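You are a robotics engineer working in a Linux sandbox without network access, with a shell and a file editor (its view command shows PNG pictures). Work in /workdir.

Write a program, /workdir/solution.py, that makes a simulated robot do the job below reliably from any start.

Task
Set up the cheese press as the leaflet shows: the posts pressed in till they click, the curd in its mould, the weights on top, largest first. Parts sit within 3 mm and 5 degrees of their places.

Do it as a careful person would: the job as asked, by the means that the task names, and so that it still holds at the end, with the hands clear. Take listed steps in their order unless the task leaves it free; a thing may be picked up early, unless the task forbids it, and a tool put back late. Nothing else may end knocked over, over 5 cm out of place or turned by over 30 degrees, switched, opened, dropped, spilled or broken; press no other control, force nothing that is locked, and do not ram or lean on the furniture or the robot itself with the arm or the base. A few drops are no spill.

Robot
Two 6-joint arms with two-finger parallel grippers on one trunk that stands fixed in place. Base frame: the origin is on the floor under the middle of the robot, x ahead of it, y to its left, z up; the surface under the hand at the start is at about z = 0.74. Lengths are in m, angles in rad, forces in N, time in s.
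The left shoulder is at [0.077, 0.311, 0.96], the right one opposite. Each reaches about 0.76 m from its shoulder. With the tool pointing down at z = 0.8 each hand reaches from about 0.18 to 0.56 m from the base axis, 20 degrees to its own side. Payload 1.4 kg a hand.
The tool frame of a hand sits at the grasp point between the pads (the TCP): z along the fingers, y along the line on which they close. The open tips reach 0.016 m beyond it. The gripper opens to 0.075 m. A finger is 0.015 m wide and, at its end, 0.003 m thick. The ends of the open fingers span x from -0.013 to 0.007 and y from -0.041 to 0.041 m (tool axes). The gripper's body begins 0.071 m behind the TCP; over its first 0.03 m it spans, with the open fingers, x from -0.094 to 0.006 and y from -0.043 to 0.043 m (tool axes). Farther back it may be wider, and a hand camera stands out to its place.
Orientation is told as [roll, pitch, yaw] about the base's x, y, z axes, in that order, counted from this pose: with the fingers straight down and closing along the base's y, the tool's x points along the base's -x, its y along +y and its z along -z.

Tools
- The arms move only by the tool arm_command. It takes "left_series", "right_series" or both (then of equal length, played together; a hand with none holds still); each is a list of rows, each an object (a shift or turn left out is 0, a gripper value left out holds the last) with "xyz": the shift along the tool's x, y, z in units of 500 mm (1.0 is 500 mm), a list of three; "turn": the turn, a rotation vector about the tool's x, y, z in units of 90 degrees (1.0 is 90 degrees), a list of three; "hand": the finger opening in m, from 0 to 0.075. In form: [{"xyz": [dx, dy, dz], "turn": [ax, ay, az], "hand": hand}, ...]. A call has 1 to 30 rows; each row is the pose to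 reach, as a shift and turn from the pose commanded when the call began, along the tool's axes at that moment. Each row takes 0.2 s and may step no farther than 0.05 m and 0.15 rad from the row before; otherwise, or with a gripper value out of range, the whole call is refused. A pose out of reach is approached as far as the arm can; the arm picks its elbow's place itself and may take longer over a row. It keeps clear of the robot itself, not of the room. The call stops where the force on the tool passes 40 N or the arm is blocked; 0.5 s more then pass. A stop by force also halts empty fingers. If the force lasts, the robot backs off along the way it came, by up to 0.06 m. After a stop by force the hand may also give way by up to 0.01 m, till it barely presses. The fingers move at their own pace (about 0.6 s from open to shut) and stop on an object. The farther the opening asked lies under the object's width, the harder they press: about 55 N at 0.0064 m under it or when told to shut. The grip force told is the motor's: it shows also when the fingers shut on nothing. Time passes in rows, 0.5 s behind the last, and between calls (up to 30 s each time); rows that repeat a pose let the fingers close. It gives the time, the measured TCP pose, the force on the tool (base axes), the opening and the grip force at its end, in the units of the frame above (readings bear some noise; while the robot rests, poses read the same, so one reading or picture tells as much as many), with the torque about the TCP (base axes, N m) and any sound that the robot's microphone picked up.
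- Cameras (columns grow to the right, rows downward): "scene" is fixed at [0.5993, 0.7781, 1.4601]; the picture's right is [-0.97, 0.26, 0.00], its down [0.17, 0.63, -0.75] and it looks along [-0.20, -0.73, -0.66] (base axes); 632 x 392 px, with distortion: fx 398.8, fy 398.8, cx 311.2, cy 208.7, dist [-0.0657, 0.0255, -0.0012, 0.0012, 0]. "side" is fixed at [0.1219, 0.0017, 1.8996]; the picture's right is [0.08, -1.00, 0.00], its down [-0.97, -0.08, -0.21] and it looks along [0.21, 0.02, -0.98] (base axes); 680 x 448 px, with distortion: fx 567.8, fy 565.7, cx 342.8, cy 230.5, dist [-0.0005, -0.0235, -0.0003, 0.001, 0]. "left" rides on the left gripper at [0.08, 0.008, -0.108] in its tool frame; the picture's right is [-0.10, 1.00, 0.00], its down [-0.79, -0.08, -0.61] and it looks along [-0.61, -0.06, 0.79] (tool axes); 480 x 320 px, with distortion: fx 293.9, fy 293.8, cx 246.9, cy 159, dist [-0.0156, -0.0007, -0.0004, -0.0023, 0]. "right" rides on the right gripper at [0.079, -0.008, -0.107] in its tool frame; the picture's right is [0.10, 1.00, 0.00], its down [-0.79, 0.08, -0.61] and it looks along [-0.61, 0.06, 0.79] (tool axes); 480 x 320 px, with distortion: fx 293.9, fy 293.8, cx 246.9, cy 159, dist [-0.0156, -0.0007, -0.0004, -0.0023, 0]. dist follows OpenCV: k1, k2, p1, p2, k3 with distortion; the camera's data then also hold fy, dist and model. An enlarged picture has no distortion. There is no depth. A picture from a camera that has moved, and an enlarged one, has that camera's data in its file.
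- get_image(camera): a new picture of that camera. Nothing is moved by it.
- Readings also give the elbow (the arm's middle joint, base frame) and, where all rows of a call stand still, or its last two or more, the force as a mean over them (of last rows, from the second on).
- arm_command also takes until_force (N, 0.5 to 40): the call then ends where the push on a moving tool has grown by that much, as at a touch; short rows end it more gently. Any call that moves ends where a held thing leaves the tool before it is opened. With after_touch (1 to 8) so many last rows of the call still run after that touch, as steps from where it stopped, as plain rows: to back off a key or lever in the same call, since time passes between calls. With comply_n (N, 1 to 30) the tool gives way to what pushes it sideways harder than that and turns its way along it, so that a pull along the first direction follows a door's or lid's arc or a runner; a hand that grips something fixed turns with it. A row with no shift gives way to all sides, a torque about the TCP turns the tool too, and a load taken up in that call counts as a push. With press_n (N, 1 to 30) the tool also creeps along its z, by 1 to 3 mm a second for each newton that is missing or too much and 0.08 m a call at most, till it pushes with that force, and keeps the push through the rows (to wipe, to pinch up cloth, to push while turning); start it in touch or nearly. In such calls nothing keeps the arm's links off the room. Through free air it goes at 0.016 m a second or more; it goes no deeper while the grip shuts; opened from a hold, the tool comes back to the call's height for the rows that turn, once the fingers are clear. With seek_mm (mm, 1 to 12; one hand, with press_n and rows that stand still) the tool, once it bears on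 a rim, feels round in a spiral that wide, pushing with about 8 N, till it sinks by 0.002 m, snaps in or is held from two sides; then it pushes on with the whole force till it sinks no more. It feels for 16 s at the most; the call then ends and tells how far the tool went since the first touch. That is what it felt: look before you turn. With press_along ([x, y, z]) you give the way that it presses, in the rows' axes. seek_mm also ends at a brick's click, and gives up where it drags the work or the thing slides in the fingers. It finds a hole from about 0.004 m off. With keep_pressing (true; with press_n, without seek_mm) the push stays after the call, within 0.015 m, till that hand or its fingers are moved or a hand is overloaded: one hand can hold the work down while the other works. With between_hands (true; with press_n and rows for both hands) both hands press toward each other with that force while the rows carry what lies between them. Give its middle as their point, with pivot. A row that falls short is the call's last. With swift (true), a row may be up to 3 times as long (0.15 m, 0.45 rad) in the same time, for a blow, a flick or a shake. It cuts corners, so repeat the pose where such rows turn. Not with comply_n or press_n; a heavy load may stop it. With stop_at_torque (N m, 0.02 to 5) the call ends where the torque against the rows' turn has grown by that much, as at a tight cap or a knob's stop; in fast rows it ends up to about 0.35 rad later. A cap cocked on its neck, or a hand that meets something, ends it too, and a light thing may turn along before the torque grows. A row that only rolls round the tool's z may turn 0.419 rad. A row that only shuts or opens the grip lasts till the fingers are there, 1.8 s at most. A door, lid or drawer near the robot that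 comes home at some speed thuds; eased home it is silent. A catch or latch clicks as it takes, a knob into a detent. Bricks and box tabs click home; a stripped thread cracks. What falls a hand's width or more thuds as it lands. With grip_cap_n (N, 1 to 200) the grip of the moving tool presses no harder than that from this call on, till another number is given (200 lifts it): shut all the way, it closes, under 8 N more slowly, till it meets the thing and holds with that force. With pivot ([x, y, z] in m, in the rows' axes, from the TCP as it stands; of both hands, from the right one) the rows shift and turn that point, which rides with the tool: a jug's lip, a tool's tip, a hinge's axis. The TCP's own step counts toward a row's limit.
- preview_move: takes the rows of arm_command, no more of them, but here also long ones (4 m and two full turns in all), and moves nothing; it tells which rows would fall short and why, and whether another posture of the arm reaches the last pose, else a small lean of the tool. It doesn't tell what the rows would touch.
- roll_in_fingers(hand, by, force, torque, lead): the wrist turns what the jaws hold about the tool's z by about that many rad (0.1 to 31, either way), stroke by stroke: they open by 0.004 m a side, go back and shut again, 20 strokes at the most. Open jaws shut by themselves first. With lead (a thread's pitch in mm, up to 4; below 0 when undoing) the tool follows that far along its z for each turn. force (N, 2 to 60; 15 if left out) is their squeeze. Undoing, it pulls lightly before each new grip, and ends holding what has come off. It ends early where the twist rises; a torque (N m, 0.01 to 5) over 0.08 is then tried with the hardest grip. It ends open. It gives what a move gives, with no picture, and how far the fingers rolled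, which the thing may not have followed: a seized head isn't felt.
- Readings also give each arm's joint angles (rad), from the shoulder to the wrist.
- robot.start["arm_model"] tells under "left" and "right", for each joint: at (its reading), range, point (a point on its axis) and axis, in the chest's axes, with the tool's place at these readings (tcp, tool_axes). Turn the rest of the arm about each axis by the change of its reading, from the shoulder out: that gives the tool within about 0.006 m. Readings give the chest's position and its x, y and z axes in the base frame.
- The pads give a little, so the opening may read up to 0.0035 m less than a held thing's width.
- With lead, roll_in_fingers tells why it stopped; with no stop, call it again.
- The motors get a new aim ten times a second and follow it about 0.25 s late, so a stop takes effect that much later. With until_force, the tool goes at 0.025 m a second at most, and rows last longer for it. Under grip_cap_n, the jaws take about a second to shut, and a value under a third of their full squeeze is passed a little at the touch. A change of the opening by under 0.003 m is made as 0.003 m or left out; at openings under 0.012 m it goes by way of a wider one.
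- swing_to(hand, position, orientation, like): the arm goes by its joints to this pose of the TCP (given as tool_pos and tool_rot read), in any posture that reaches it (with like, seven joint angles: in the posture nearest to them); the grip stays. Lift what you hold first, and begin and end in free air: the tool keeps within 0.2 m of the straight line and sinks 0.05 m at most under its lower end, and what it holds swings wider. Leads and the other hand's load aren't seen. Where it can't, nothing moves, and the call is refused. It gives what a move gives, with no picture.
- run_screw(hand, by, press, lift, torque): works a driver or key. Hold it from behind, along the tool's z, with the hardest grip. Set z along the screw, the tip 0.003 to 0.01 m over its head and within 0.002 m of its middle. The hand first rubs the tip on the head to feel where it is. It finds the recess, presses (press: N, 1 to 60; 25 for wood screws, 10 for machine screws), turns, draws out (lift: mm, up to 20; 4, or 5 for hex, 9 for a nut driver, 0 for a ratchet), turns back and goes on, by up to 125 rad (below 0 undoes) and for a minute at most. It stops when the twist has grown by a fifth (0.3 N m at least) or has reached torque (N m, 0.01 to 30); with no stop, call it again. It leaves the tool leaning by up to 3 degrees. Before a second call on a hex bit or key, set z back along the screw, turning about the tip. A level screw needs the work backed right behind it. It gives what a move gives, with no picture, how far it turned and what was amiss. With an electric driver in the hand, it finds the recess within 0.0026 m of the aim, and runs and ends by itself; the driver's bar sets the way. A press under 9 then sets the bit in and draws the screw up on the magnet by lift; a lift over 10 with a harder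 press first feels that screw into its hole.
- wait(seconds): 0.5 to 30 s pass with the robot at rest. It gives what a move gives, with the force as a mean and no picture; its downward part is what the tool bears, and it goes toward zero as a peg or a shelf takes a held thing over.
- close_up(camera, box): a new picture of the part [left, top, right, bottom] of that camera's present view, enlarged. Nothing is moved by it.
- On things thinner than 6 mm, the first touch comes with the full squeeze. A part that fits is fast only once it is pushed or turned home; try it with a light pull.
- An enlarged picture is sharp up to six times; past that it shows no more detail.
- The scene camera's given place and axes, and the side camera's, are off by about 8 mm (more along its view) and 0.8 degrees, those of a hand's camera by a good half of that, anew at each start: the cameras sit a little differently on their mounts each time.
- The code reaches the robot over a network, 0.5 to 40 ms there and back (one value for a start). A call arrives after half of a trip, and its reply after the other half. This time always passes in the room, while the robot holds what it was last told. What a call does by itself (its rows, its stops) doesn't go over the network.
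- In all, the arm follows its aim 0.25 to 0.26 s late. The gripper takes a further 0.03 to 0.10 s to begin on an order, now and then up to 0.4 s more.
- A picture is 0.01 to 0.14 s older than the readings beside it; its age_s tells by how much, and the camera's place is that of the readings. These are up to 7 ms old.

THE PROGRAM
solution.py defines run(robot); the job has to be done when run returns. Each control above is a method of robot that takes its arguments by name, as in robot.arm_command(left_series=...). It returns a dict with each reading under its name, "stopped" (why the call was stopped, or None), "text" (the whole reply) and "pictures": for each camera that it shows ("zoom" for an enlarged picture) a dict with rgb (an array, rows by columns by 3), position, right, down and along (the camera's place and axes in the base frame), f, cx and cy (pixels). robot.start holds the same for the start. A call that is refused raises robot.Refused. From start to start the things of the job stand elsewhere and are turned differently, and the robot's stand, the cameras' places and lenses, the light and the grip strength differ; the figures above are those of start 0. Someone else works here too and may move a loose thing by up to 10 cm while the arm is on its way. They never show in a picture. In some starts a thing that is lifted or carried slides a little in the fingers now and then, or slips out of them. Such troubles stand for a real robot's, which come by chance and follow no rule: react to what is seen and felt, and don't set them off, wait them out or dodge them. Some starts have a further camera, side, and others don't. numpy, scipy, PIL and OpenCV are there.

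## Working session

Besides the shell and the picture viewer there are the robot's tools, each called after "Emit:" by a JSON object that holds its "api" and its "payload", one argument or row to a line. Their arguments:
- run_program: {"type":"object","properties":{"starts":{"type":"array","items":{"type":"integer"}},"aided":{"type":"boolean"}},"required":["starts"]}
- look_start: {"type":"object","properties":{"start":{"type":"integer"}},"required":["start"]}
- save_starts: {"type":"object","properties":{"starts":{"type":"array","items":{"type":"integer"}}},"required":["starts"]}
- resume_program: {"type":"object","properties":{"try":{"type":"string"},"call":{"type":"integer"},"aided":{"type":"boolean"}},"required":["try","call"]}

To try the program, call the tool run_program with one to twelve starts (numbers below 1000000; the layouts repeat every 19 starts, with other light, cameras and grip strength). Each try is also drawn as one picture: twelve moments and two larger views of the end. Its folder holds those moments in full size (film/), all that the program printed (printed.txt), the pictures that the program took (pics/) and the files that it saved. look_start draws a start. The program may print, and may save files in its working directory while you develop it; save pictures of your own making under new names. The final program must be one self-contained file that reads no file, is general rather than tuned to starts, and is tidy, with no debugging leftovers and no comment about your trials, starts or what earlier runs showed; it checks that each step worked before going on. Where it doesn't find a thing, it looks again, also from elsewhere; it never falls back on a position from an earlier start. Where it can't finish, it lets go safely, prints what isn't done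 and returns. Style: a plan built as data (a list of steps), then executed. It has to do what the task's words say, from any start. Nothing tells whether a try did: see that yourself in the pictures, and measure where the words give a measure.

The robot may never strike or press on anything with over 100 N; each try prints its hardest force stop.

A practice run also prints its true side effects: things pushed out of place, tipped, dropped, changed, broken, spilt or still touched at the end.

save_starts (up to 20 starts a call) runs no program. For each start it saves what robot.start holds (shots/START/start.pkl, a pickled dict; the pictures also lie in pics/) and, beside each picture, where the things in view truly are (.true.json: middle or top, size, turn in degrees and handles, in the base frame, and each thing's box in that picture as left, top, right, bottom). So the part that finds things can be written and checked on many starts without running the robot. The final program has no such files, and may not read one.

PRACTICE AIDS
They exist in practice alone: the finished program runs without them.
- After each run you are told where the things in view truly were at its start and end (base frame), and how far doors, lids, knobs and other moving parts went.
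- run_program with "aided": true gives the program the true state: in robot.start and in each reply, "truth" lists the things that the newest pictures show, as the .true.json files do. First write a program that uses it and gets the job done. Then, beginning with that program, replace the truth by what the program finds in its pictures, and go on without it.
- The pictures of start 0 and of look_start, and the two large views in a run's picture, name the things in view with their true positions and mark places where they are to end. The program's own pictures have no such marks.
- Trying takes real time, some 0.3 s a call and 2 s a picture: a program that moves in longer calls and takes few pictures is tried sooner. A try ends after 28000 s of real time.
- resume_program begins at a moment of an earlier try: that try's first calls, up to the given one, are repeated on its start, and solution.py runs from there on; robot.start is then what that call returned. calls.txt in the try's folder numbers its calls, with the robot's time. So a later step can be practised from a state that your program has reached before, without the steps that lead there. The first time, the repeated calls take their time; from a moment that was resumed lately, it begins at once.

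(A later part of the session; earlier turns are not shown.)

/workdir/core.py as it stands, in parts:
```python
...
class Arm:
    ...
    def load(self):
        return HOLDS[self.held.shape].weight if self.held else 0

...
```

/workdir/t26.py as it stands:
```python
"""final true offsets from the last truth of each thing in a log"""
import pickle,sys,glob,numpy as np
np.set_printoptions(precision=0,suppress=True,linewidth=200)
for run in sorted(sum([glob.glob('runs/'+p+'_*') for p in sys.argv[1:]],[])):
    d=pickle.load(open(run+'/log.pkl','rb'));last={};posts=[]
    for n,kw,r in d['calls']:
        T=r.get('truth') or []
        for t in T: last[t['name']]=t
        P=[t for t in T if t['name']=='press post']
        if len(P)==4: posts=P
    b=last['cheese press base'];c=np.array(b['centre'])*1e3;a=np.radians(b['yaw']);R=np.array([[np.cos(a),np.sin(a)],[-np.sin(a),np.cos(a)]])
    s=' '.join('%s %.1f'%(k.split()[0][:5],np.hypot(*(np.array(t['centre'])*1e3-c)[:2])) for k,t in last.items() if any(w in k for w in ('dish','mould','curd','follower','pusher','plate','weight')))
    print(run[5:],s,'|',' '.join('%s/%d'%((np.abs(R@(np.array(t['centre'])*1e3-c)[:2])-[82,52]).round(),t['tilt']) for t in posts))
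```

Emit:
{"api": "run_program", "payload": {
  "starts": [160,177,158,179,180,181,182,183,184,185,187,188],
  "aided": true
}}

```text
start 160: the program ran to its end; ended at 1182 s after 847 calls; force stops 0; side effects: none; picture: runs/031_start160/film.png
truly, at the start (base frame, m): cheese press base middle [0.411, 0.008, 0.757], turned 88.0 degrees; whey dish middle [0.347, 0.212, 0.76], turned -5.0 degrees; cheese mould middle [0.48, 0.197, 0.777], turned -90.0 degrees; round of curd middle [0.508, 0.418, 0.764], turned 19.0 degrees; follower middle [0.422, 0.381, 0.762], turned 115.0 degrees; pusher block middle [0.303, 0.418, 0.761], turned -49.0 degrees; pressing plate middle [0.562, -0.335, 0.799], turned -152.0 degrees; large press weight middle [0.383, -0.26, 0.762], turned -92.0 degrees; middle press weight middle [0.318, -0.362, 0.762], turned 31.0 degrees; small press weight middle [0.374, -0.183, 0.762], turned 138.0 degrees; press post middle [0.56, 0.37, 0.818], turned -90.0 degrees; press post middle [0.56, 0.31, 0.818], turned -90.0 degrees; press post middle [0.56, 0.25, 0.818], turned -90.0 degrees; press post middle [0.56, 0.19, 0.818], turned -90.0 degrees; right cheese board middle [0.458, -0.265, 0.744], turned -92.0 degrees; left cheese board middle [0.455, 0.28, 0.755], turned -90.0 degrees
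truly, at the end (base frame, m): cheese press base middle [0.411, 0.008, 0.757], turned 88.0 degrees; whey dish middle [0.411, 0.008, 0.78], turned -31.0 degrees; cheese mould middle [0.411, 0.008, 0.801], turned -153.0 degrees; round of curd middle [0.409, 0.007, 0.795], turned -43.0 degrees; follower middle [0.412, 0.008, 0.827], turned 60.0 degrees; pusher block middle [0.412, 0.008, 0.838], turned -155.0 degrees; pressing plate middle [0.411, 0.009, 0.904], turned -92.0 degrees; large press weight middle [0.411, 0.009, 0.881], turned -57.0 degrees; middle press weight middle [0.411, 0.008, 0.908], turned 107.0 degrees; small press weight middle [0.411, 0.01, 0.934], turned 155.0 degrees; press post middle [0.362, 0.092, 0.825], turned -139.0 degrees; press post middle [0.466, 0.088, 0.825], turned -121.0 degrees; press post middle [0.356, -0.072, 0.825], turned -139.0 degrees; press post middle [0.46, -0.075, 0.825], turned -120.0 degrees; left cheese board middle [0.455, 0.28, 0.755], turned -90.0 degrees; right cheese board middle [0.458, -0.266, 0.744], turned -92.0 degrees
the mould: it slipped out of the left hand
the plate: it slipped out of the right hand
calls 847 real 1894 cpu 148

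start 177: the program ran to its end; ended at 1233 s after 878 calls; force stops 0; side effects: none; picture: runs/031_start177/film.png
truly, at the start (base frame, m): cheese press base middle [0.525, 0.01, 0.757], turned -90.0 degrees; whey dish middle [0.374, 0.139, 0.758], turned 160.0 degrees; cheese mould middle [0.53, 0.197, 0.777], turned -90.0 degrees; round of curd middle [0.53, 0.422, 0.764], turned -112.0 degrees; follower middle [0.453, 0.378, 0.762], turned -179.0 degrees; pusher block middle [0.518, 0.269, 0.765], turned 149.0 degrees; pressing plate middle [0.574, -0.262, 0.799], turned -91.0 degrees; large press weight middle [0.437, -0.257, 0.762], turned -91.0 degrees; middle press weight middle [0.348, -0.322, 0.758], turned -140.0 degrees; small press weight middle [0.439, -0.168, 0.762], turned -91.0 degrees; press post middle [0.61, 0.37, 0.818], turned -90.0 degrees; press post middle [0.61, 0.31, 0.818], turned -90.0 degrees; press post middle [0.61, 0.25, 0.818], turned -90.0 degrees; press post middle [0.61, 0.19, 0.818], turned -90.0 degrees; left cheese board middle [0.505, 0.28, 0.755], turned -90.0 degrees; right cheese board middle [0.512, -0.261, 0.744], turned -91.0 degrees
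truly, at the end (base frame, m): cheese press base middle [0.525, 0.01, 0.757], turned -90.0 degrees; whey dish middle [0.525, 0.01, 0.78], turned 164.0 degrees; cheese mould middle [0.526, 0.01, 0.801], turned -108.0 degrees; round of curd middle [0.526, 0.01, 0.795], turned -156.0 degrees; follower middle [0.526, 0.009, 0.827], turned 143.0 degrees; pusher block middle [0.527, 0.01, 0.838], turned 126.0 degrees; pressing plate middle [0.526, 0.011, 0.904], turned -90.0 degrees; large press weight middle [0.526, 0.01, 0.881], turned -68.0 degrees; middle press weight middle [0.527, 0.011, 0.908], turned -111.0 degrees; small press weight middle [0.526, 0.011, 0.934], turned -77.0 degrees; press post middle [0.473, 0.092, 0.825], turned -128.0 degrees; press post middle [0.473, -0.072, 0.825], turned -136.0 degrees; press post middle [0.577, 0.092, 0.825], turned -106.0 degrees; press post middle [0.577, -0.072, 0.825], turned -105.0 degrees; right cheese board middle [0.512, -0.261, 0.744], turned -91.0 degrees; left cheese board middle [0.504, 0.28, 0.755], turned -90.0 degrees
the middle weight: it slipped out of the right hand
calls 878 real 1942 cpu 149

start 158: the program ran to its end; ended at 1273 s after 921 calls; force stops 0; side effects: none; picture: runs/031_start158/film.png
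truly, at the start (base frame, m): cheese press base middle [0.525, 0.01, 0.757], turned -90.0 degrees; whey dish middle [0.374, 0.139, 0.758], turned 160.0 degrees; cheese mould middle [0.53, 0.197, 0.777], turned -90.0 degrees; round of curd middle [0.53, 0.422, 0.764], turned -112.0 degrees; follower middle [0.453, 0.378, 0.762], turned -179.0 degrees; pusher block middle [0.518, 0.269, 0.765], turned 150.0 degrees; pressing plate middle [0.574, -0.262, 0.799], turned -91.0 degrees; large press weight middle [0.437, -0.256, 0.762], turned -91.0 degrees; middle press weight middle [0.348, -0.322, 0.758], turned -140.0 degrees; small press weight middle [0.439, -0.167, 0.762], turned -91.0 degrees; press post middle [0.61, 0.37, 0.818], turned -90.0 degrees; press post middle [0.61, 0.31, 0.818], turned -90.0 degrees; press post middle [0.61, 0.25, 0.818], turned -90.0 degrees; press post middle [0.61, 0.19, 0.818], turned -90.0 degrees; right cheese board middle [0.512, -0.261, 0.744], turned -91.0 degrees; left cheese board middle [0.505, 0.28, 0.755], turned -90.0 degrees
truly, at the end (base frame, m): cheese press base middle [0.54, 0.059, 0.757], turned -95.0 degrees; whey dish middle [0.541, 0.059, 0.78], turned 126.0 degrees; cheese mould middle [0.541, 0.061, 0.801], turned -109.0 degrees; round of curd middle [0.542, 0.062, 0.795], turned -158.0 degrees; follower middle [0.542, 0.061, 0.827], turned 139.0 degrees; pusher block middle [0.542, 0.062, 0.838], turned 122.0 degrees; pressing plate middle [0.54, 0.059, 0.904], turned -95.0 degrees; large press weight middle [0.54, 0.06, 0.881], turned -56.0 degrees; middle press weight middle [0.541, 0.06, 0.908], turned -105.0 degrees; small press weight middle [0.541, 0.06, 0.934], turned -74.0 degrees; press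 post middle [0.495, 0.145, 0.825], turned -122.0 degrees; press post middle [0.481, -0.018, 0.825], turned -133.0 degrees; press post middle [0.599, 0.136, 0.825], turned -106.0 degrees; press post middle [0.585, -0.027, 0.825], turned -96.0 degrees; left cheese board middle [0.509, 0.296, 0.755], turned -91.0 degrees; right cheese board middle [0.512, -0.261, 0.744], turned -91.0 degrees
post 3: it is not where it was
calls 921 real 2004 cpu 157

start 179: the program ran to its end; ended at 1080 s after 760 calls; force stops 0; side effects: none; picture: runs/031_start179/film.png
truly, at the start (base frame, m): cheese press base middle [0.411, 0.008, 0.757], turned 88.0 degrees; whey dish middle [0.347, 0.212, 0.76], turned -5.0 degrees; cheese mould middle [0.48, 0.197, 0.777], turned -90.0 degrees; round of curd middle [0.508, 0.418, 0.764], turned 19.0 degrees; follower middle [0.422, 0.381, 0.762], turned 115.0 degrees; pusher block middle [0.303, 0.418, 0.761], turned -49.0 degrees; pressing plate middle [0.562, -0.335, 0.799], turned -152.0 degrees; large press weight middle [0.383, -0.26, 0.762], turned -92.0 degrees; middle press weight middle [0.318, -0.362, 0.762], turned 31.0 degrees; small press weight middle [0.374, -0.184, 0.762], turned 138.0 degrees; press post middle [0.56, 0.37, 0.818], turned -90.0 degrees; press post middle [0.56, 0.31, 0.818], turned -90.0 degrees; press post middle [0.56, 0.25, 0.818], turned -90.0 degrees; press post middle [0.56, 0.19, 0.818], turned -90.0 degrees; right cheese board middle [0.458, -0.266, 0.744], turned -92.0 degrees; left cheese board middle [0.455, 0.28, 0.755], turned -90.0 degrees
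truly, at the end (base frame, m): cheese press base middle [0.411, 0.008, 0.757], turned 88.0 degrees; whey dish middle [0.41, 0.008, 0.78], turned -22.0 degrees; cheese mould middle [0.411, 0.009, 0.801], turned -145.0 degrees; round of curd middle [0.411, 0.009, 0.795], turned -30.0 degrees; follower middle [0.412, 0.009, 0.827], turned 60.0 degrees; pusher block middle [0.411, 0.008, 0.838], turned -155.0 degrees; pressing plate middle [0.411, 0.009, 0.904], turned -92.0 degrees; large press weight middle [0.41, 0.009, 0.881], turned -65.0 degrees; middle press weight middle [0.411, 0.009, 0.908], turned 105.0 degrees; small press weight middle [0.411, 0.009, 0.934], turned 159.0 degrees; press post middle [0.362, 0.092, 0.825], turned -143.0 degrees; press post middle [0.466, 0.088, 0.825], turned -128.0 degrees; press post middle [0.356, -0.072, 0.825], turned -144.0 degrees; press post middle [0.46, -0.076, 0.825], turned -124.0 degrees; left cheese board middle [0.455, 0.28, 0.755], turned -90.0 degrees; right cheese board middle [0.458, -0.266, 0.744], turned -92.0 degrees
calls 760 real 1741 cpu 153

start 180: the program ran to its end; ended at 1231 s after 863 calls; force stops 0; side effects: none; picture: runs/031_start180/film.png
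truly, at the start (base frame, m): cheese press base middle [0.298, 0.077, 0.757], turned -84.0 degrees; whey dish middle [0.239, 0.26, 0.76], turned -12.0 degrees; cheese mould middle [0.383, 0.344, 0.777], turned -123.0 degrees; round of curd middle [0.471, 0.503, 0.758], turned -109.0 degrees; follower middle [0.27, 0.383, 0.762], turned 27.0 degrees; pusher block middle [0.196, 0.381, 0.761], turned -104.0 degrees; pressing plate middle [0.433, -0.307, 0.799], turned 114.0 degrees; large press weight middle [0.268, -0.194, 0.762], turned 146.0 degrees; middle press weight middle [0.205, -0.288, 0.76], turned 117.0 degrees; small press weight middle [0.27, -0.075, 0.759], turned 95.0 degrees; press post middle [0.46, 0.42, 0.818], turned -90.0 degrees; press post middle [0.46, 0.36, 0.818], turned -90.0 degrees; press post middle [0.46, 0.3, 0.818], turned -90.0 degrees; press post middle [0.46, 0.24, 0.818], turned -90.0 degrees; right cheese board middle [0.355, -0.21, 0.744], turned -90.0 degrees; left cheese board middle [0.355, 0.33, 0.755], turned -90.0 degrees
truly, at the end (base frame, m): cheese press base middle [0.298, 0.077, 0.757], turned -84.0 degrees; whey dish middle [0.298, 0.076, 0.78], turned -27.0 degrees; cheese mould middle [0.298, 0.077, 0.801], turned -169.0 degrees; round of curd middle [0.299, 0.077, 0.795], turned -177.0 degrees; follower middle [0.299, 0.077, 0.827], turned -65.0 degrees; pusher block middle [0.298, 0.077, 0.838], turned 174.0 degrees; pressing plate middle [0.298, 0.078, 0.904], turned 96.0 degrees; large press weight middle [0.298, 0.078, 0.881], turned 137.0 degrees; middle press weight middle [0.299, 0.078, 0.908], turned 65.0 degrees; small press weight middle [0.299, 0.078, 0.934], turned 73.0 degrees; press post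 middle [0.238, 0.153, 0.825], turned -144.0 degrees; press post middle [0.342, 0.164, 0.825], turned -122.0 degrees; press post middle [0.255, -0.01, 0.825], turned -146.0 degrees; press post middle [0.358, 0.0, 0.825], turned -130.0 degrees; left cheese board middle [0.355, 0.33, 0.755], turned -90.0 degrees; right cheese board middle [0.355, -0.21, 0.744], turned -90.0 degrees
post 2: it does not sit as it should
calls 863 real 1909 cpu 170

start 181: the program ran to its end; ended at 1135 s after 848 calls; force stops 0; side effects: none; picture: runs/031_start181/film.png
truly, at the start (base frame, m): cheese press base middle [0.437, 0.054, 0.757], turned 152.0 degrees; whey dish middle [0.346, 0.27, 0.76], turned 110.0 degrees; cheese mould middle [0.453, 0.271, 0.777], turned -176.0 degrees; round of curd middle [0.546, 0.511, 0.758], turned -68.0 degrees; follower middle [0.337, 0.416, 0.762], turned 12.0 degrees; pusher block middle [0.48, 0.335, 0.765], turned -90.0 degrees; pressing plate middle [0.56, -0.284, 0.799], turned 63.0 degrees; large press weight middle [0.341, -0.224, 0.762], turned 17.0 degrees; middle press weight middle [0.32, -0.311, 0.762], turned -35.0 degrees; small press weight middle [0.384, -0.143, 0.762], turned -102.0 degrees; press post middle [0.56, 0.42, 0.818], turned -90.0 degrees; press post middle [0.56, 0.36, 0.818], turned -90.0 degrees; press post middle [0.56, 0.3, 0.818], turned -90.0 degrees; press post middle [0.56, 0.24, 0.818], turned -90.0 degrees; right cheese board middle [0.455, -0.21, 0.744], turned -90.0 degrees; left cheese board middle [0.455, 0.33, 0.755], turned -90.0 degrees
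truly, at the end (base frame, m): cheese press base middle [0.437, 0.054, 0.757], turned 152.0 degrees; whey dish middle [0.438, 0.054, 0.78], turned 92.0 degrees; cheese mould middle [0.439, 0.055, 0.801], turned 153.0 degrees; round of curd middle [0.44, 0.055, 0.795], turned -118.0 degrees; follower middle [0.439, 0.054, 0.827], turned -41.0 degrees; pusher block middle [0.438, 0.053, 0.838], turned -126.0 degrees; pressing plate middle [0.439, 0.055, 0.904], turned 152.0 degrees; large press weight middle [0.438, 0.055, 0.881], turned 41.0 degrees; middle press weight middle [0.439, 0.055, 0.908], turned 47.0 degrees; small press weight middle [0.439, 0.055, 0.934], turned -85.0 degrees; press post middle [0.389, 0.138, 0.825], turned -121.0 degrees; press post middle [0.341, 0.046, 0.825], turned -135.0 degrees; press post middle [0.534, 0.061, 0.825], turned -110.0 degrees; press post middle [0.486, -0.031, 0.825], turned -126.0 degrees; left cheese board middle [0.455, 0.33, 0.755], turned -90.0 degrees; right cheese board middle [0.455, -0.21, 0.744], turned -90.0 degrees
the curd: it is not where it was
calls 848 real 1861 cpu 152

start 182: the program ran to its end; ended at 1099 s after 788 calls; force stops 0; side effects: none; picture: runs/031_start182/film.png
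truly, at the start (base frame, m): cheese press base middle [0.456, 0.015, 0.757], turned 102.0 degrees; whey dish middle [0.353, 0.205, 0.76], turned -91.0 degrees; cheese mould middle [0.496, 0.212, 0.777], turned -41.0 degrees; round of curd middle [0.553, 0.458, 0.758], turned 102.0 degrees; follower middle [0.425, 0.361, 0.762], turned -110.0 degrees; pusher block middle [0.317, 0.39, 0.765], turned 89.0 degrees; pressing plate middle [0.567, -0.351, 0.799], turned -111.0 degrees; large press weight middle [0.373, -0.283, 0.762], turned 81.0 degrees; middle press weight middle [0.308, -0.395, 0.759], turned 73.0 degrees; small press weight middle [0.387, -0.167, 0.762], turned -94.0 degrees; press post middle [0.56, 0.37, 0.818], turned -90.0 degrees; press post middle [0.56, 0.31, 0.818], turned -90.0 degrees; press post middle [0.56, 0.25, 0.818], turned -90.0 degrees; press post middle [0.56, 0.19, 0.818], turned -90.0 degrees; right cheese board middle [0.456, -0.264, 0.744], turned -94.0 degrees; left cheese board middle [0.455, 0.28, 0.755], turned -90.0 degrees
truly, at the end (base frame, m): cheese press base middle [0.456, 0.015, 0.757], turned 102.0 degrees; whey dish middle [0.456, 0.014, 0.78], turned -64.0 degrees; cheese mould middle [0.456, 0.014, 0.801], turned -73.0 degrees; round of curd middle [0.456, 0.013, 0.795], turned 4.0 degrees; follower middle [0.456, 0.015, 0.827], turned -156.0 degrees; pusher block middle [0.455, 0.015, 0.838], turned 18.0 degrees; pressing plate middle [0.457, 0.016, 0.904], turned -78.0 degrees; large press weight middle [0.457, 0.015, 0.881], turned 114.0 degrees; middle press weight middle [0.457, 0.017, 0.908], turned 168.0 degrees; small press weight middle [0.457, 0.016, 0.934], turned -75.0 degrees; press post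 middle [0.388, 0.084, 0.825], turned -131.0 degrees; press post middle [0.49, 0.106, 0.825], turned -112.0 degrees; press post middle [0.422, -0.076, 0.825], turned -132.0 degrees; press post middle [0.524, -0.055, 0.825], turned -98.0 degrees; left cheese board middle [0.455, 0.28, 0.755], turned -90.0 degrees; right cheese board middle [0.456, -0.264, 0.744], turned -94.0 degrees
calls 788 real 1805 cpu 145

start 183: the program ran to its end; ended at 1142 s after 815 calls; force stops 0; side effects: none; picture: runs/031_start183/film.png
truly, at the start (base frame, m): cheese press base middle [0.37, -0.011, 0.757], turned 0.0 degrees; whey dish middle [0.221, 0.181, 0.76], turned -180.0 degrees; cheese mould middle [0.38, 0.147, 0.777], turned -90.0 degrees; round of curd middle [0.433, 0.394, 0.758], turned -171.0 degrees; follower middle [0.303, 0.353, 0.762], turned -26.0 degrees; pusher block middle [0.364, 0.251, 0.765], turned -137.0 degrees; pressing plate middle [0.423, -0.3, 0.799], turned -86.0 degrees; large press weight middle [0.311, -0.346, 0.762], turned 100.0 degrees; middle press weight middle [0.228, -0.435, 0.76], turned -32.0 degrees; small press weight middle [0.271, -0.193, 0.762], turned 16.0 degrees; press post middle [0.46, 0.32, 0.818], turned -90.0 degrees; press post middle [0.46, 0.26, 0.818], turned -90.0 degrees; press post middle [0.46, 0.2, 0.818], turned -90.0 degrees; press post middle [0.46, 0.14, 0.818], turned -90.0 degrees; right cheese board middle [0.361, -0.304, 0.744], turned -86.0 degrees; left cheese board middle [0.355, 0.23, 0.755], turned -90.0 degrees
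truly, at the end (base frame, m): cheese press base middle [0.37, -0.01, 0.757], turned 0.0 degrees; whey dish middle [0.37, -0.01, 0.78], turned -173.0 degrees; cheese mould middle [0.37, -0.01, 0.801], turned -106.0 degrees; round of curd middle [0.37, -0.01, 0.795], turned 132.0 degrees; follower middle [0.371, -0.011, 0.827], turned -107.0 degrees; pusher block middle [0.37, -0.011, 0.838], turned -174.0 degrees; pressing plate middle [0.37, -0.01, 0.904], turned 0.0 degrees; large press weight middle [0.37, -0.01, 0.881], turned -170.0 degrees; middle press weight middle [0.371, -0.011, 0.908], turned 113.0 degrees; small press weight middle [0.37, -0.009, 0.934], turned -6.0 degrees; press post middle [0.288, 0.042, 0.825], turned -145.0 degrees; press post middle [0.288, -0.062, 0.825], turned -149.0 degrees; press post middle [0.452, 0.041, 0.825], turned -113.0 degrees; press post middle [0.452, -0.063, 0.825], turned -119.0 degrees; right cheese board middle [0.361, -0.304, 0.744], turned -86.0 degrees; left cheese board middle [0.355, 0.23, 0.755], turned -90.0 degrees
calls 815 real 1824 cpu 153

start 184: the program ran to its end; ended at 1155 s after 807 calls; force stops 0; side effects: none; picture: runs/031_start184/film.png
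truly, at the start (base frame, m): cheese press base middle [0.425, 0.019, 0.757], turned -93.0 degrees; whey dish middle [0.325, 0.215, 0.76], turned -90.0 degrees; cheese mould middle [0.43, 0.197, 0.777], turned -90.0 degrees; round of curd middle [0.551, 0.441, 0.758], turned 173.0 degrees; follower middle [0.301, 0.413, 0.761], turned -44.0 degrees; pusher block middle [0.414, 0.276, 0.765], turned -96.0 degrees; pressing plate middle [0.5, -0.331, 0.799], turned 166.0 degrees; large press weight middle [0.264, -0.281, 0.762], turned -45.0 degrees; middle press weight middle [0.317, -0.395, 0.762], turned -97.0 degrees; small press weight middle [0.335, -0.141, 0.76], turned -173.0 degrees; press post middle [0.51, 0.37, 0.818], turned -90.0 degrees; press post middle [0.51, 0.31, 0.818], turned -90.0 degrees; press post middle [0.51, 0.25, 0.818], turned -90.0 degrees; press post middle [0.51, 0.19, 0.818], turned -90.0 degrees; left cheese board middle [0.405, 0.28, 0.755], turned -90.0 degrees; right cheese board middle [0.397, -0.278, 0.744], turned -93.0 degrees
truly, at the end (base frame, m): cheese press base middle [0.425, 0.019, 0.757], turned -93.0 degrees; whey dish middle [0.424, 0.018, 0.78], turned -85.0 degrees; cheese mould middle [0.426, 0.018, 0.801], turned -131.0 degrees; round of curd middle [0.426, 0.018, 0.795], turned 119.0 degrees; follower middle [0.426, 0.018, 0.827], turned -119.0 degrees; pusher block middle [0.426, 0.019, 0.838], turned -130.0 degrees; pressing plate middle [0.425, 0.019, 0.904], turned -94.0 degrees; large press weight middle [0.426, 0.019, 0.881], turned -71.0 degrees; middle press weight middle [0.425, 0.02, 0.908], turned -14.0 degrees; small press weight middle [0.425, 0.019, 0.934], turned -173.0 degrees; press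 post middle [0.378, 0.103, 0.825], turned -132.0 degrees; press post middle [0.481, 0.098, 0.825], turned -120.0 degrees; press post middle [0.368, -0.06, 0.825], turned -133.0 degrees; press post middle [0.472, -0.066, 0.825], turned -123.0 degrees; right cheese board middle [0.397, -0.278, 0.744], turned -93.0 degrees; left cheese board middle [0.405, 0.28, 0.755], turned -90.0 degrees
the small weight: it is not where it was
calls 807 real 1881 cpu 154

start 185: the program ran to its end; ended at 1163 s after 803 calls; force stops 0; side effects: none; picture: runs/031_start185/film.png
truly, at the start (base frame, m): cheese press base middle [0.308, -0.029, 0.757], turned 161.0 degrees; whey dish middle [0.275, 0.165, 0.76], turned -90.0 degrees; cheese mould middle [0.38, 0.147, 0.777], turned -90.0 degrees; round of curd middle [0.502, 0.396, 0.758], turned 10.0 degrees; follower middle [0.274, 0.332, 0.762], turned -177.0 degrees; pusher block middle [0.407, 0.259, 0.765], turned 8.0 degrees; pressing plate middle [0.467, -0.384, 0.799], turned -148.0 degrees; large press weight middle [0.293, -0.292, 0.762], turned 147.0 degrees; middle press weight middle [0.221, -0.374, 0.762], turned 80.0 degrees; small press weight middle [0.28, -0.218, 0.762], turned -90.0 degrees; press post middle [0.46, 0.32, 0.818], turned -90.0 degrees; press post middle [0.46, 0.26, 0.818], turned -90.0 degrees; press post middle [0.46, 0.2, 0.818], turned -90.0 degrees; press post middle [0.46, 0.14, 0.818], turned -90.0 degrees; right cheese board middle [0.355, -0.31, 0.744], turned -90.0 degrees; left cheese board middle [0.355, 0.23, 0.755], turned -90.0 degrees
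truly, at the end (base frame, m): cheese press base middle [0.308, -0.029, 0.757], turned 161.0 degrees; whey dish middle [0.308, -0.029, 0.78], turned -104.0 degrees; cheese mould middle [0.309, -0.03, 0.801], turned -111.0 degrees; round of curd middle [0.309, -0.03, 0.795], turned -62.0 degrees; follower middle [0.309, -0.03, 0.827], turned 81.0 degrees; pusher block middle [0.309, -0.029, 0.838], turned -27.0 degrees; pressing plate middle [0.308, -0.029, 0.904], turned -19.0 degrees; large press weight middle [0.308, -0.03, 0.881], turned 153.0 degrees; middle press weight middle [0.309, -0.029, 0.908], turned -90.0 degrees; small press weight middle [0.308, -0.029, 0.934], turned -95.0 degrees; press post middle [0.248, 0.047, 0.825], turned -139.0 degrees; press post middle [0.214, -0.051, 0.825], turned -139.0 degrees; press post middle [0.403, -0.007, 0.825], turned -118.0 degrees; press post middle [0.368, -0.106, 0.825], turned -128.0 degrees; right cheese board middle [0.355, -0.31, 0.744], turned -90.0 degrees; left cheese board middle [0.355, 0.23, 0.755], turned -90.0 degrees
the curd: it is not where it was
calls 803 real 1868 cpu 164

start 187: the program ran to its end; ended at 1174 s after 791 calls; force stops 0; side effects: none; picture: runs/031_start187/film.png
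truly, at the start (base frame, m): cheese press base middle [0.307, 0.114, 0.757], turned -148.0 degrees; whey dish middle [0.275, 0.315, 0.76], turned -90.0 degrees; cheese mould middle [0.38, 0.297, 0.777], turned -90.0 degrees; round of curd middle [0.38, 0.522, 0.764], turned 128.0 degrees; follower middle [0.288, 0.498, 0.762], turned 8.0 degrees; pusher block middle [0.198, 0.417, 0.761], turned -97.0 degrees; pressing plate middle [0.399, -0.26, 0.799], turned -2.0 degrees; large press weight middle [0.262, -0.166, 0.762], turned -95.0 degrees; middle press weight middle [0.203, -0.271, 0.762], turned 72.0 degrees; small press weight middle [0.271, -0.078, 0.762], turned -95.0 degrees; press post middle [0.46, 0.47, 0.818], turned -90.0 degrees; press post middle [0.46, 0.41, 0.818], turned -90.0 degrees; press post middle [0.46, 0.35, 0.818], turned -90.0 degrees; press post middle [0.46, 0.29, 0.818], turned -90.0 degrees; right cheese board middle [0.336, -0.176, 0.744], turned -95.0 degrees; left cheese board middle [0.355, 0.38, 0.755], turned -90.0 degrees
truly, at the end (base frame, m): cheese press base middle [0.307, 0.114, 0.757], turned -148.0 degrees; whey dish middle [0.308, 0.114, 0.78], turned -127.0 degrees; cheese mould middle [0.307, 0.115, 0.801], turned -138.0 degrees; round of curd middle [0.307, 0.114, 0.795], turned 45.0 degrees; follower middle [0.308, 0.115, 0.827], turned -80.0 degrees; pusher block middle [0.308, 0.115, 0.838], turned -143.0 degrees; pressing plate middle [0.308, 0.116, 0.904], turned 32.0 degrees; large press weight middle [0.308, 0.115, 0.881], turned -115.0 degrees; middle press weight middle [0.307, 0.115, 0.908], turned 14.0 degrees; small press weight middle [0.308, 0.115, 0.934], turned -106.0 degrees; press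 post middle [0.21, 0.115, 0.825], turned -140.0 degrees; press post middle [0.349, 0.202, 0.825], turned -118.0 degrees; press post middle [0.265, 0.027, 0.825], turned -148.0 degrees; press post middle [0.404, 0.113, 0.825], turned -119.0 degrees; left cheese board middle [0.355, 0.38, 0.755], turned -90.0 degrees; right cheese board middle [0.337, -0.176, 0.744], turned -95.0 degrees
the mould: it is not where it was
calls 791 real 1923 cpu 170

start 188: the program ran to its end; ended at 1124 s after 766 calls; force stops 0; side effects: none; picture: runs/031_start188/film.png
truly, at the start (base frame, m): cheese press base middle [0.369, -0.095, 0.757], turned -21.0 degrees; whey dish middle [0.311, 0.12, 0.76], turned 41.0 degrees; cheese mould middle [0.437, 0.162, 0.777], turned -4.0 degrees; round of curd middle [0.463, 0.36, 0.758], turned 126.0 degrees; follower middle [0.382, 0.285, 0.762], turned 89.0 degrees; pusher block middle [0.254, 0.268, 0.762], turned 66.0 degrees; pressing plate middle [0.485, -0.401, 0.799], turned -180.0 degrees; large press weight middle [0.247, -0.366, 0.759], turned 155.0 degrees; middle press weight middle [0.283, -0.49, 0.759], turned 143.0 degrees; small press weight middle [0.336, -0.295, 0.762], turned -36.0 degrees; press post middle [0.51, 0.27, 0.818], turned -90.0 degrees; press post middle [0.51, 0.21, 0.818], turned -90.0 degrees; press post middle [0.51, 0.15, 0.818], turned -90.0 degrees; press post middle [0.51, 0.09, 0.818], turned -90.0 degrees; right cheese board middle [0.405, -0.352, 0.744], turned -91.0 degrees; left cheese board middle [0.405, 0.18, 0.755], turned -90.0 degrees
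truly, at the end (base frame, m): cheese press base middle [0.369, -0.095, 0.757], turned -21.0 degrees; whey dish middle [0.369, -0.095, 0.78], turned -39.0 degrees; cheese mould middle [0.37, -0.096, 0.801], turned -43.0 degrees; round of curd middle [0.369, -0.097, 0.795], turned 61.0 degrees; follower middle [0.37, -0.097, 0.827], turned 36.0 degrees; pusher block middle [0.37, -0.097, 0.838], turned 135.0 degrees; pressing plate middle [0.369, -0.095, 0.904], turned 159.0 degrees; large press weight middle [0.369, -0.096, 0.881], turned -46.0 degrees; middle press weight middle [0.369, -0.095, 0.908], turned -113.0 degrees; small press weight middle [0.369, -0.095, 0.934], turned -2.0 degrees; press post middle [0.311, -0.017, 0.825], turned -139.0 degrees; press post middle [0.274, -0.114, 0.825], turned -146.0 degrees; press post middle [0.464, -0.076, 0.825], turned -116.0 degrees; press post middle [0.427, -0.173, 0.825], turned -113.0 degrees; right cheese board middle [0.405, -0.352, 0.744], turned -91.0 degrees; left cheese board middle [0.405, 0.18, 0.755], turned -90.0 degrees
post 3: it is not where it was
calls 766 real 1815 cpu 168
```

```bash
cd /workdir; for d in runs/031_*; do cp solution.py $d/sol.py; done; OMP_NUM_THREADS=1 python t26.py 031 | cut -c1-200; OMP_NUM_THREADS=1 python t38.py 031 | tail -12 | cut -c1-110; grep -n -A28 "===== Put post 3" runs/031_start158/notes.txt | cut -c1-200
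```

```text
031_start158 whey 1.0 chees 2.2 round 3.6 follo 2.8 pushe 3.6 press 0.0 large 1.0 middl 1.4 small 1.4 | [-0.  0.]/0 [-0.  0.]/0 [-0.  0.]/0 [-0.  0.]/0
031_start160 whey 0.0 chees 0.0 round 2.2 follo 1.0 pushe 1.0 press 1.0 large 1.0 middl 0.0 small 2.0 | [ 0. -0.]/0 [-0.  0.]/0 [-0.  0.]/0 [-1. -0.]/0
031_start177 whey 0.0 chees 1.0 round 1.0 follo 1.4 pushe 2.0 press 1.4 large 1.0 middl 2.2 small 1.4 | [ 0. -0.]/0 [0. 0.]/0 [0. 0.]/0 [ 0. -0.]/0
031_start179 whey 1.0 chees 1.0 round 1.0 follo 1.4 pushe 0.0 press 1.0 large 1.4 middl 1.0 small 1.0 | [ 0. -0.]/0 [-0.  0.]/0 [-0.  0.]/0 [ 0. -0.]/0
031_start180 whey 1.0 chees 0.0 round 1.0 follo 1.0 pushe 0.0 press 1.0 large 1.0 middl 1.4 small 1.4 | [-0. -0.]/0 [-0.  1.]/0 [ 0. -0.]/0 [ 1. -0.]/0
031_start181 whey 1.0 chees 2.2 round 3.2 follo 2.0 pushe 1.4 press 2.2 large 1.4 middl 2.2 small 2.2 | [-0. -0.]/0 [-1.  0.]/0 [ 0. -0.]/0 [1. 0.]/0
031_start182 whey 1.0 chees 1.0 round 2.0 follo 0.0 pushe 1.0 press 1.4 large 1.0 middl 2.2 small 1.4 | [-0.  0.]/0 [-0.  0.]/0 [-0.  0.]/0 [ 1. -0.]/0
031_start183 whey 0.0 chees 0.0 round 0.0 follo 1.4 pushe 1.0 press 0.0 large 0.0 middl 1.4 small 1.0 | [0. 0.]/0 [0. 0.]/0 [ 0. -1.]/0 [0. 1.]/0
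031_start184 whey 1.4 chees 1.4 round 1.4 follo 1.4 pushe 1.0 press 0.0 large 1.0 middl 1.0 small 0.0 | [-1. -1.]/0 [-0. -0.]/0 [-0.  1.]/0 [ 0. -1.]/0
031_start185 whey 0.0 chees 1.4 round 1.4 follo 1.4 pushe 1.0 press 0.0 large 1.0 middl 1.0 small 0.0 | [-1.  0.]/0 [-0. -1.]/0 [ 1. -0.]/0 [-0.  1.]/0
031_start187 whey 1.0 chees 1.0 round 0.0 follo 1.4 pushe 1.4 press 2.2 large 1.4 middl 1.0 small 1.4 | [-0.  0.]/0 [0. 0.]/0 [-0. -0.]/0 [-0.  0.]/0
031_start188 whey 0.0 chees 1.4 round 2.0 follo 2.2 pushe 2.2 press 0.0 large 1.0 middl 0.0 small 0.0 | [0. 0.]/0 [-0. -0.]/0 [-0. -0.]/0 [0. 0.]/0
031_158 kick [  0.0   0.0 -37.0] in mould [ 1.0  0.0] tilt 0 0 yaw -154.0 0.0 size [ 50.0  50.0  37.0] grip 1.
031_160 kick [ -1.0  -1.0 -35.0] in mould [-1.0 -1.0] tilt 1 0 yaw -43.0 0.0 size [ 50.0  50.0  37.0] grip 1.5
031_177 kick [  0.0   0.0 -36.0] in mould [ 1.0  0.0] tilt 0 0 yaw -156.0 0.0 size [ 50.0  50.0  37.0] grip 2.
031_179 kick [ -1.0   1.0 -37.0] in mould [ 0.0  0.0] tilt 0 0 yaw -30.0 0.0 size [ 50.0  50.0  37.0] grip 1.9
031_180 kick [  0.0   0.0 -38.0] in mould [ 1.0  0.0] tilt 0 0 yaw -177.0 0.0 size [ 50.0  50.0  37.0] grip 2.
031_181 kick [  2.0   2.0 -36.0] in mould [ 2.0  1.0] tilt 1 0 yaw -118.0 -1.0 size [ 50.0  50.0  37.0] grip 2
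031_182 kick [ -2.0  -4.0 -36.0] in mould [-1.0 -2.0] tilt 0 0 yaw 4.0 1.0 size [ 50.0  50.0  37.0] grip 1.7 4
031_183 kick [  0.0  -1.0 -36.0] in mould [ 0.0  0.0] tilt 0 0 yaw 132.0 0.0 size [ 50.0  50.0  37.0] grip 2.3
031_184 kick [  1.0   0.0 -36.0] in mould [-1.0 -1.0] tilt 0 0 yaw 119.0 0.0 size [ 50.0  50.0  37.0] grip 1.8
031_185 kick [  0.0   2.0 -38.0] in mould [ 0.0  1.0] tilt 0 0 yaw -62.0 0.0 size [ 50.0  50.0  37.0] grip 1.9
031_187 kick [  0.0   0.0 -36.0] in mould [-1.0 -1.0] tilt 0 0 yaw 45.0 0.0 size [ 50.0  50.0  37.0] grip 2.4 
031_188 kick [  1.0   0.0 -36.0] in mould [ 0.0 -1.0] tilt 0 0 yaw 61.0 0.0 size [ 50.0  50.0  37.0] grip 0.6 
149:#500 ===== Put post 3
150-#502 spot q 0.75 [-0.5  1.9 -0. ] lean 0.0 z 749.5
151-#502 grasp left score 0.89 tilt 40 h 68
152-#505 spot q 0.89 [ 4.8 -1.3  0. ] lean 0.0 z 749.5
153-#512 spot q 0.89 [-0.2  1.2 -0.2] lean 0.0 z 749.3
154-#514 closed 12.6 mm 56.9 N
155-#517 grip q 0.90 [ 2.1  1.  -3.5 -0.7  2.4  0.6] open 12.6
156-#522 grip q 0.72 [-1.1 -0.8  5.1  0.5 -2.7 -0.4] open 12.6
157-#522 meas 46/55 30/43 30/37 109/109 51/70 22/30 hand [-1.4  0.6 -3.1] off [ 1.7 -2.1 40.2] lean 2.5
158-#525 settled [ 0.3  0.1 -0.3]
159-#527 grip q 0.71 [14.5 -0.  21.6 -0.2  0.5  0. ] open 12.6
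160-#527 meas 34/53 29/36 35/57 95/95 44/70 23/33 hand [-2.8  1.2 -2.7] off [-1.9 -1.7 -5.2] lean 0.5
161-#532 settled [-0.1  0.2  0. ]
162-#534 grip q 0.56 [-0.7 -1.   2.4  0.5 -0.5 -0.5] open 12.9
163-#534 meas 44/66 38/61 21/38 98/98 61/86 26/33 hand [-5.2  1.2  0.2] off [-2.9 -1.6 19.5] lean 0.5
164-#537 settled [ 0.2 -0.1  0. ]
165-#539 grip q 0.60 [ 0.2  0.3 -2.6 -0.1 -0.2  0.1] open 12.9
166-#539 meas 50/70 32/60 25/38 110/110 65/88 26/33 hand [ 1.6 -3.  -0.5] off [ 0.2 -1.4 24.2] lean 0.6
167-#546 settled [ 0.  -0.3  2.2]
168-#548 grip q 0.57 [ 1.9 -0.5  2.5  0.2  0.4 -0.2] open 12.9
169-#548 meas 46/68 28/61 28/39 106/106 63/86 29/34 hand [-1.4  0.4  2. ] off [-1.7  0.6 21.5] lean 0.3
170-#555 down [ 0.7  0.6 -0.4] F [-2.2  2.  -1.6]
171-#557 grip q 0.67 [ 0.9  0.4 -1.1 -0.2  1.1  0.3] open 12.9
172-#557 meas 44/61 28/43 37/60 112/112 55/80 28/36 hand [ 1.8 -0.3 -2. ] off [ 1.9  1.8 -1.4] lean 1.0
173-#561 insp 79/100 58/63 15/43 95/98 71/100 29/36 hand [ 4.3 -2.8 -4.6] off [-1.1 -1.6  1.5] lean 0.7
174-#561 ===== Press post 3
175-#562 grasp right score 0.91 tilt 20 h 80
176-#565 spot q 0.23 [0.9 3.4 0.1] lean 0.0 z 756.6
177-#565 trouble it is not where it was
```

View /workdir/runs/031_start158/film.png

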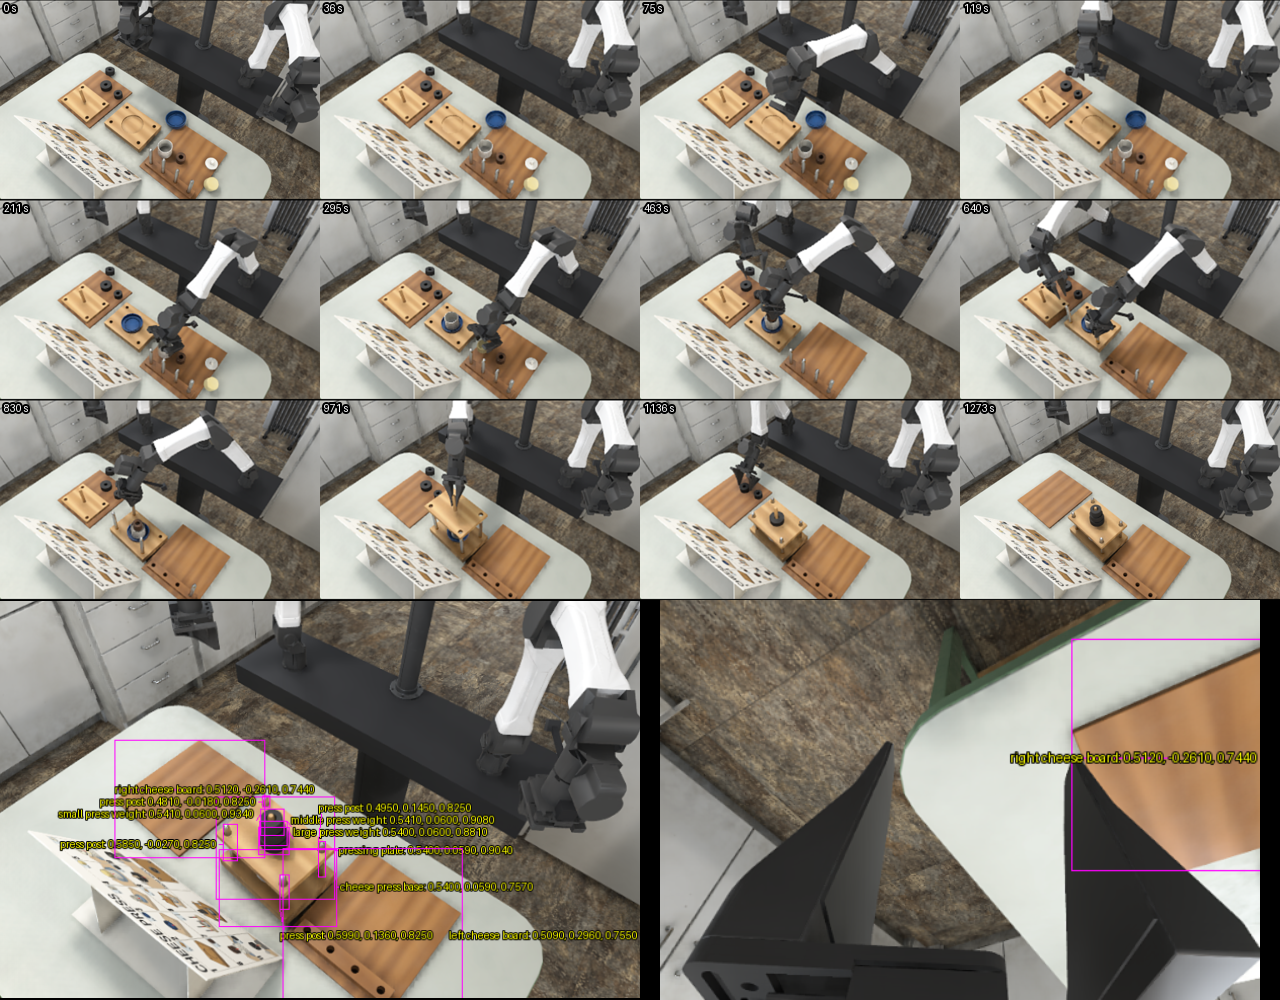

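```bash
cd /workdir; sed -n 174,200p runs/031_start158/notes.txt | cut -c1-180; cat > t39.py <<'EOF'
import pickle,sys,numpy as np
np.set_printoptions(precision=1,suppress=True,linewidth=220)
d=pickle.load(open(sys.argv[1]+'/log.pkl','rb'));C=d['calls']
keys=sys.argv[4].split(',')
for i in range(int(sys.argv[2]),int(sys.argv[3])):
    n,kw,r=C[i-1]
    s='%d %s'%(i,n[:5])
    if 'left_tool_pos' in r:
        side='left' if 'left_series' in kw else 'right'
        s+=' %s n%d t%.0f pos %s F %s'%(side[0],len(kw.get(side+'_series',[])),r['t'],np.array(r[side+'_tool_pos'])*1e3,np.array(r[side+'_force']))
        if r.get('stopped'): s+=' STOP'
    for t in r.get('truth') or []:
        if any(k in t['name'] for k in keys): s+=' | %s %s y%.0f'%(t['name'][:9],(np.array(t['centre'])*1e3).round().astype(int),t['yaw'])
    print(s)
EOF
python t39.py runs/031_start158 556 575 'base,curd,pusher,mould' | cut -c1-260
```

```text
#561 ===== Press post 3
#562 grasp right score 0.91 tilt 20 h 80
#565 spot q 0.23 [0.9 3.4 0.1] lean 0.0 z 756.6
#565 trouble it is not where it was
#571 base [ 15.   47.2   0.   -0.    0.  -89.6]
#571 grasp left score 0.85 tilt 30 h 80
#574 spot q 0.76 [-0.8  0.8 -0.4] lean 0.0 z 756.1
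#581 spot q 0.83 [ 2.1 -0.5 -0. ] lean 0.0 z 756.1
#584 closed 12.9 mm 56.6 N
   #585 {'heard': 'snap'}
#585 pushed 14 [ 0.9  0.5 -2.6]
#587 ===== Put post 4
#589 spot q 0.78 [ 9.5 16.6 -0.1] lean 0.0 z 749.5
#589 grasp left score 0.89 tilt 40 h 68
#592 spot q 0.86 [-0.1  0.3  0.1] lean 0.0 z 749.6
#601 spot q 0.83 [ 1.4 -0.4 -0.1] lean 0.0 z 749.5
#604 closed 12.9 mm 56.8 N
#607 grip q 0.85 [ 2.  -0.8 -2.7  0.5  2.4 -0.4] open 12.9
#611 meas 50/58 37/38 69/74 95/95 43/50 72/87 hand [ 0.8 -1.2 -0.1] off [ 1.1 -0.3 47. ] lean 0.6
#613 settled [ 0.6 -0.1  0.4]
#615 meas 50/59 37/39 81/95 92/92 32/42 75/93 hand [ 0.5 -1.2  0.5] off [-0.3 -1.  22.6] lean 0.5
#616 settled [ 0.   0.4 -0.1]
#618 meas 52/59 37/39 83/99 92/92 33/42 76/93 hand [-1.  -0.5 -0.9] off [-1.4 -0.7 21.7] lean 0.1
#620 settled [-0.2 -0.2 -0.6]
#622 meas 54/59 38/39 85/100 94/94 32/41 75/93 hand [ 0.1  0.2 -0.6] off [ 0.4  0.2 22.5] lean 0.5
#625 caught [ 1.7 -0.3 15.7] [-1.1  0.3  2.6]
#628 settled [-0.2  0.3 -0.8]
556 close | cheese pr [525  10 757] y-90 | cheese mo [525  10 801] y-105 | round of  [527  10 795] y-153 | pusher bl [525  10 839] y127
557 close | cheese pr [525  10 757] y-90 | cheese mo [525  10 801] y-105 | round of  [527  10 795] y-153 | pusher bl [525  10 839] y127
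558 arm_c l n4 t780 pos [481.8 -72.9 859.2] F [-0.5  0.2 -0.5] | cheese pr [525  10 757] y-90 | cheese mo [525  10 801] y-105 | round of  [527  10 795] y-153 | pusher bl [525  10 839] y127
559 arm_c l n5 t782 pos [483.1 -70.  894. ] F [ 0.2 -0.6 -0.9] | cheese pr [525  10 757] y-90 | cheese mo [525  10 801] y-105 | round of  [527  10 795] y-153 | pusher bl [525  10 839] y127
560 close | cheese pr [525  10 757] y-90 | cheese mo [525  10 801] y-105 | round of  [527  10 795] y-153 | pusher bl [525  10 839] y127
561 close | cheese pr [525  10 757] y-90 | cheese mo [525  10 801] y-105 | round of  [527  10 795] y-153 | pusher bl [525  10 839] y127
562 arm_c l n23 t788 pos [239.6 434.6 980.6] F [1.7 0.5 1.2] | cheese pr [540  59 757] y-95 | cheese mo [541  61 801] y-109 | round of  [542  61 795] y-158 | pusher bl [542  62 839] y122
563 arm_c r n4 t790 pos [ 364.2 -176.8  861.4] F [-0.4 -0.6  0.5] | cheese pr [540  59 757] y-95 | cheese mo [541  61 801] y-109 | round of  [542  61 795] y-158 | pusher bl [542  62 839] y122
564 arm_c r n19 t794 pos [473.7 -76.8 895.6] F [0.6 0.  1.7] | cheese pr [540  59 757] y-95 | cheese mo [541  61 801] y-109 | round of  [542  61 795] y-158 | pusher bl [542  62 839] y122
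565 close | cheese pr [540  59 757] y-95 | cheese mo [541  61 801] y-109 | round of  [542  61 795] y-158 | pusher bl [542  62 839] y122
566 arm_c l n4 t796 pos [238.4 434.3 980.3] F [1.3 0.6 1. ] | cheese pr [540  59 757] y-95 | cheese mo [541  61 801] y-109 | round of  [542  61 795] y-158 | pusher bl [542  62 839] y122
567 arm_c r n4 t797 pos [473.5 -76.4 895.9] F [0.4 0.  0.1] | cheese pr [540  59 757] y-95 | cheese mo [541  61 801] y-109 | round of  [542  61 795] y-158 | pusher bl [542  62 839] y122
568 arm_c r n7 t799 pos [473.8 -77.2 955.3] F [-2.1 -1.3  0. ] | cheese pr [540  59 757] y-95 | cheese mo [541  61 801] y-109 | round of  [542  61 795] y-158 | pusher bl [542  62 839] y122
569 arm_c r n17 t803 pos [ 238.4 -419.6  981.3] F [ 3.9 -1.7  2.3] | cheese pr [540  59 757] y-95 | cheese mo [541  61 801] y-109 | round of  [542  61 795] y-158 | pusher bl [542  62 839] y122
570 arm_c l n16 t807 pos [411.6  91.8 922.5] F [ 3.9 -1.9  1.9] | cheese pr [540  59 757] y-95 | cheese mo [541  61 801] y-109 | round of  [542  61 795] y-158 | pusher bl [542  62 839] y122
571 close | cheese pr [540  59 757] y-95 | cheese mo [541  61 801] y-109 | round of  [542  61 795] y-158 | pusher bl [542  62 839] y122
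572 arm_c l n4 t809 pos [411.6  91.6 922.3] F [ 0.6 -0.7  1.1] | cheese pr [540  59 757] y-95 | cheese mo [541  61 801] y-109 | round of  [542  61 795] y-158 | pusher bl [542  62 839] y122
573 arm_c l n10 t812 pos [485.  -18.1 893.8] F [ 0.8 -0.2  1.3] | cheese pr [540  59 757] y-95 | cheese mo [541  61 801] y-109 | round of  [542  61 795] y-158 | pusher bl [542  62 839] y122
574 close | cheese pr [540  59 757] y-95 | cheese mo [541  61 801] y-109 | round of  [542  61 795] y-158 | pusher bl [542  62 839] y122
```

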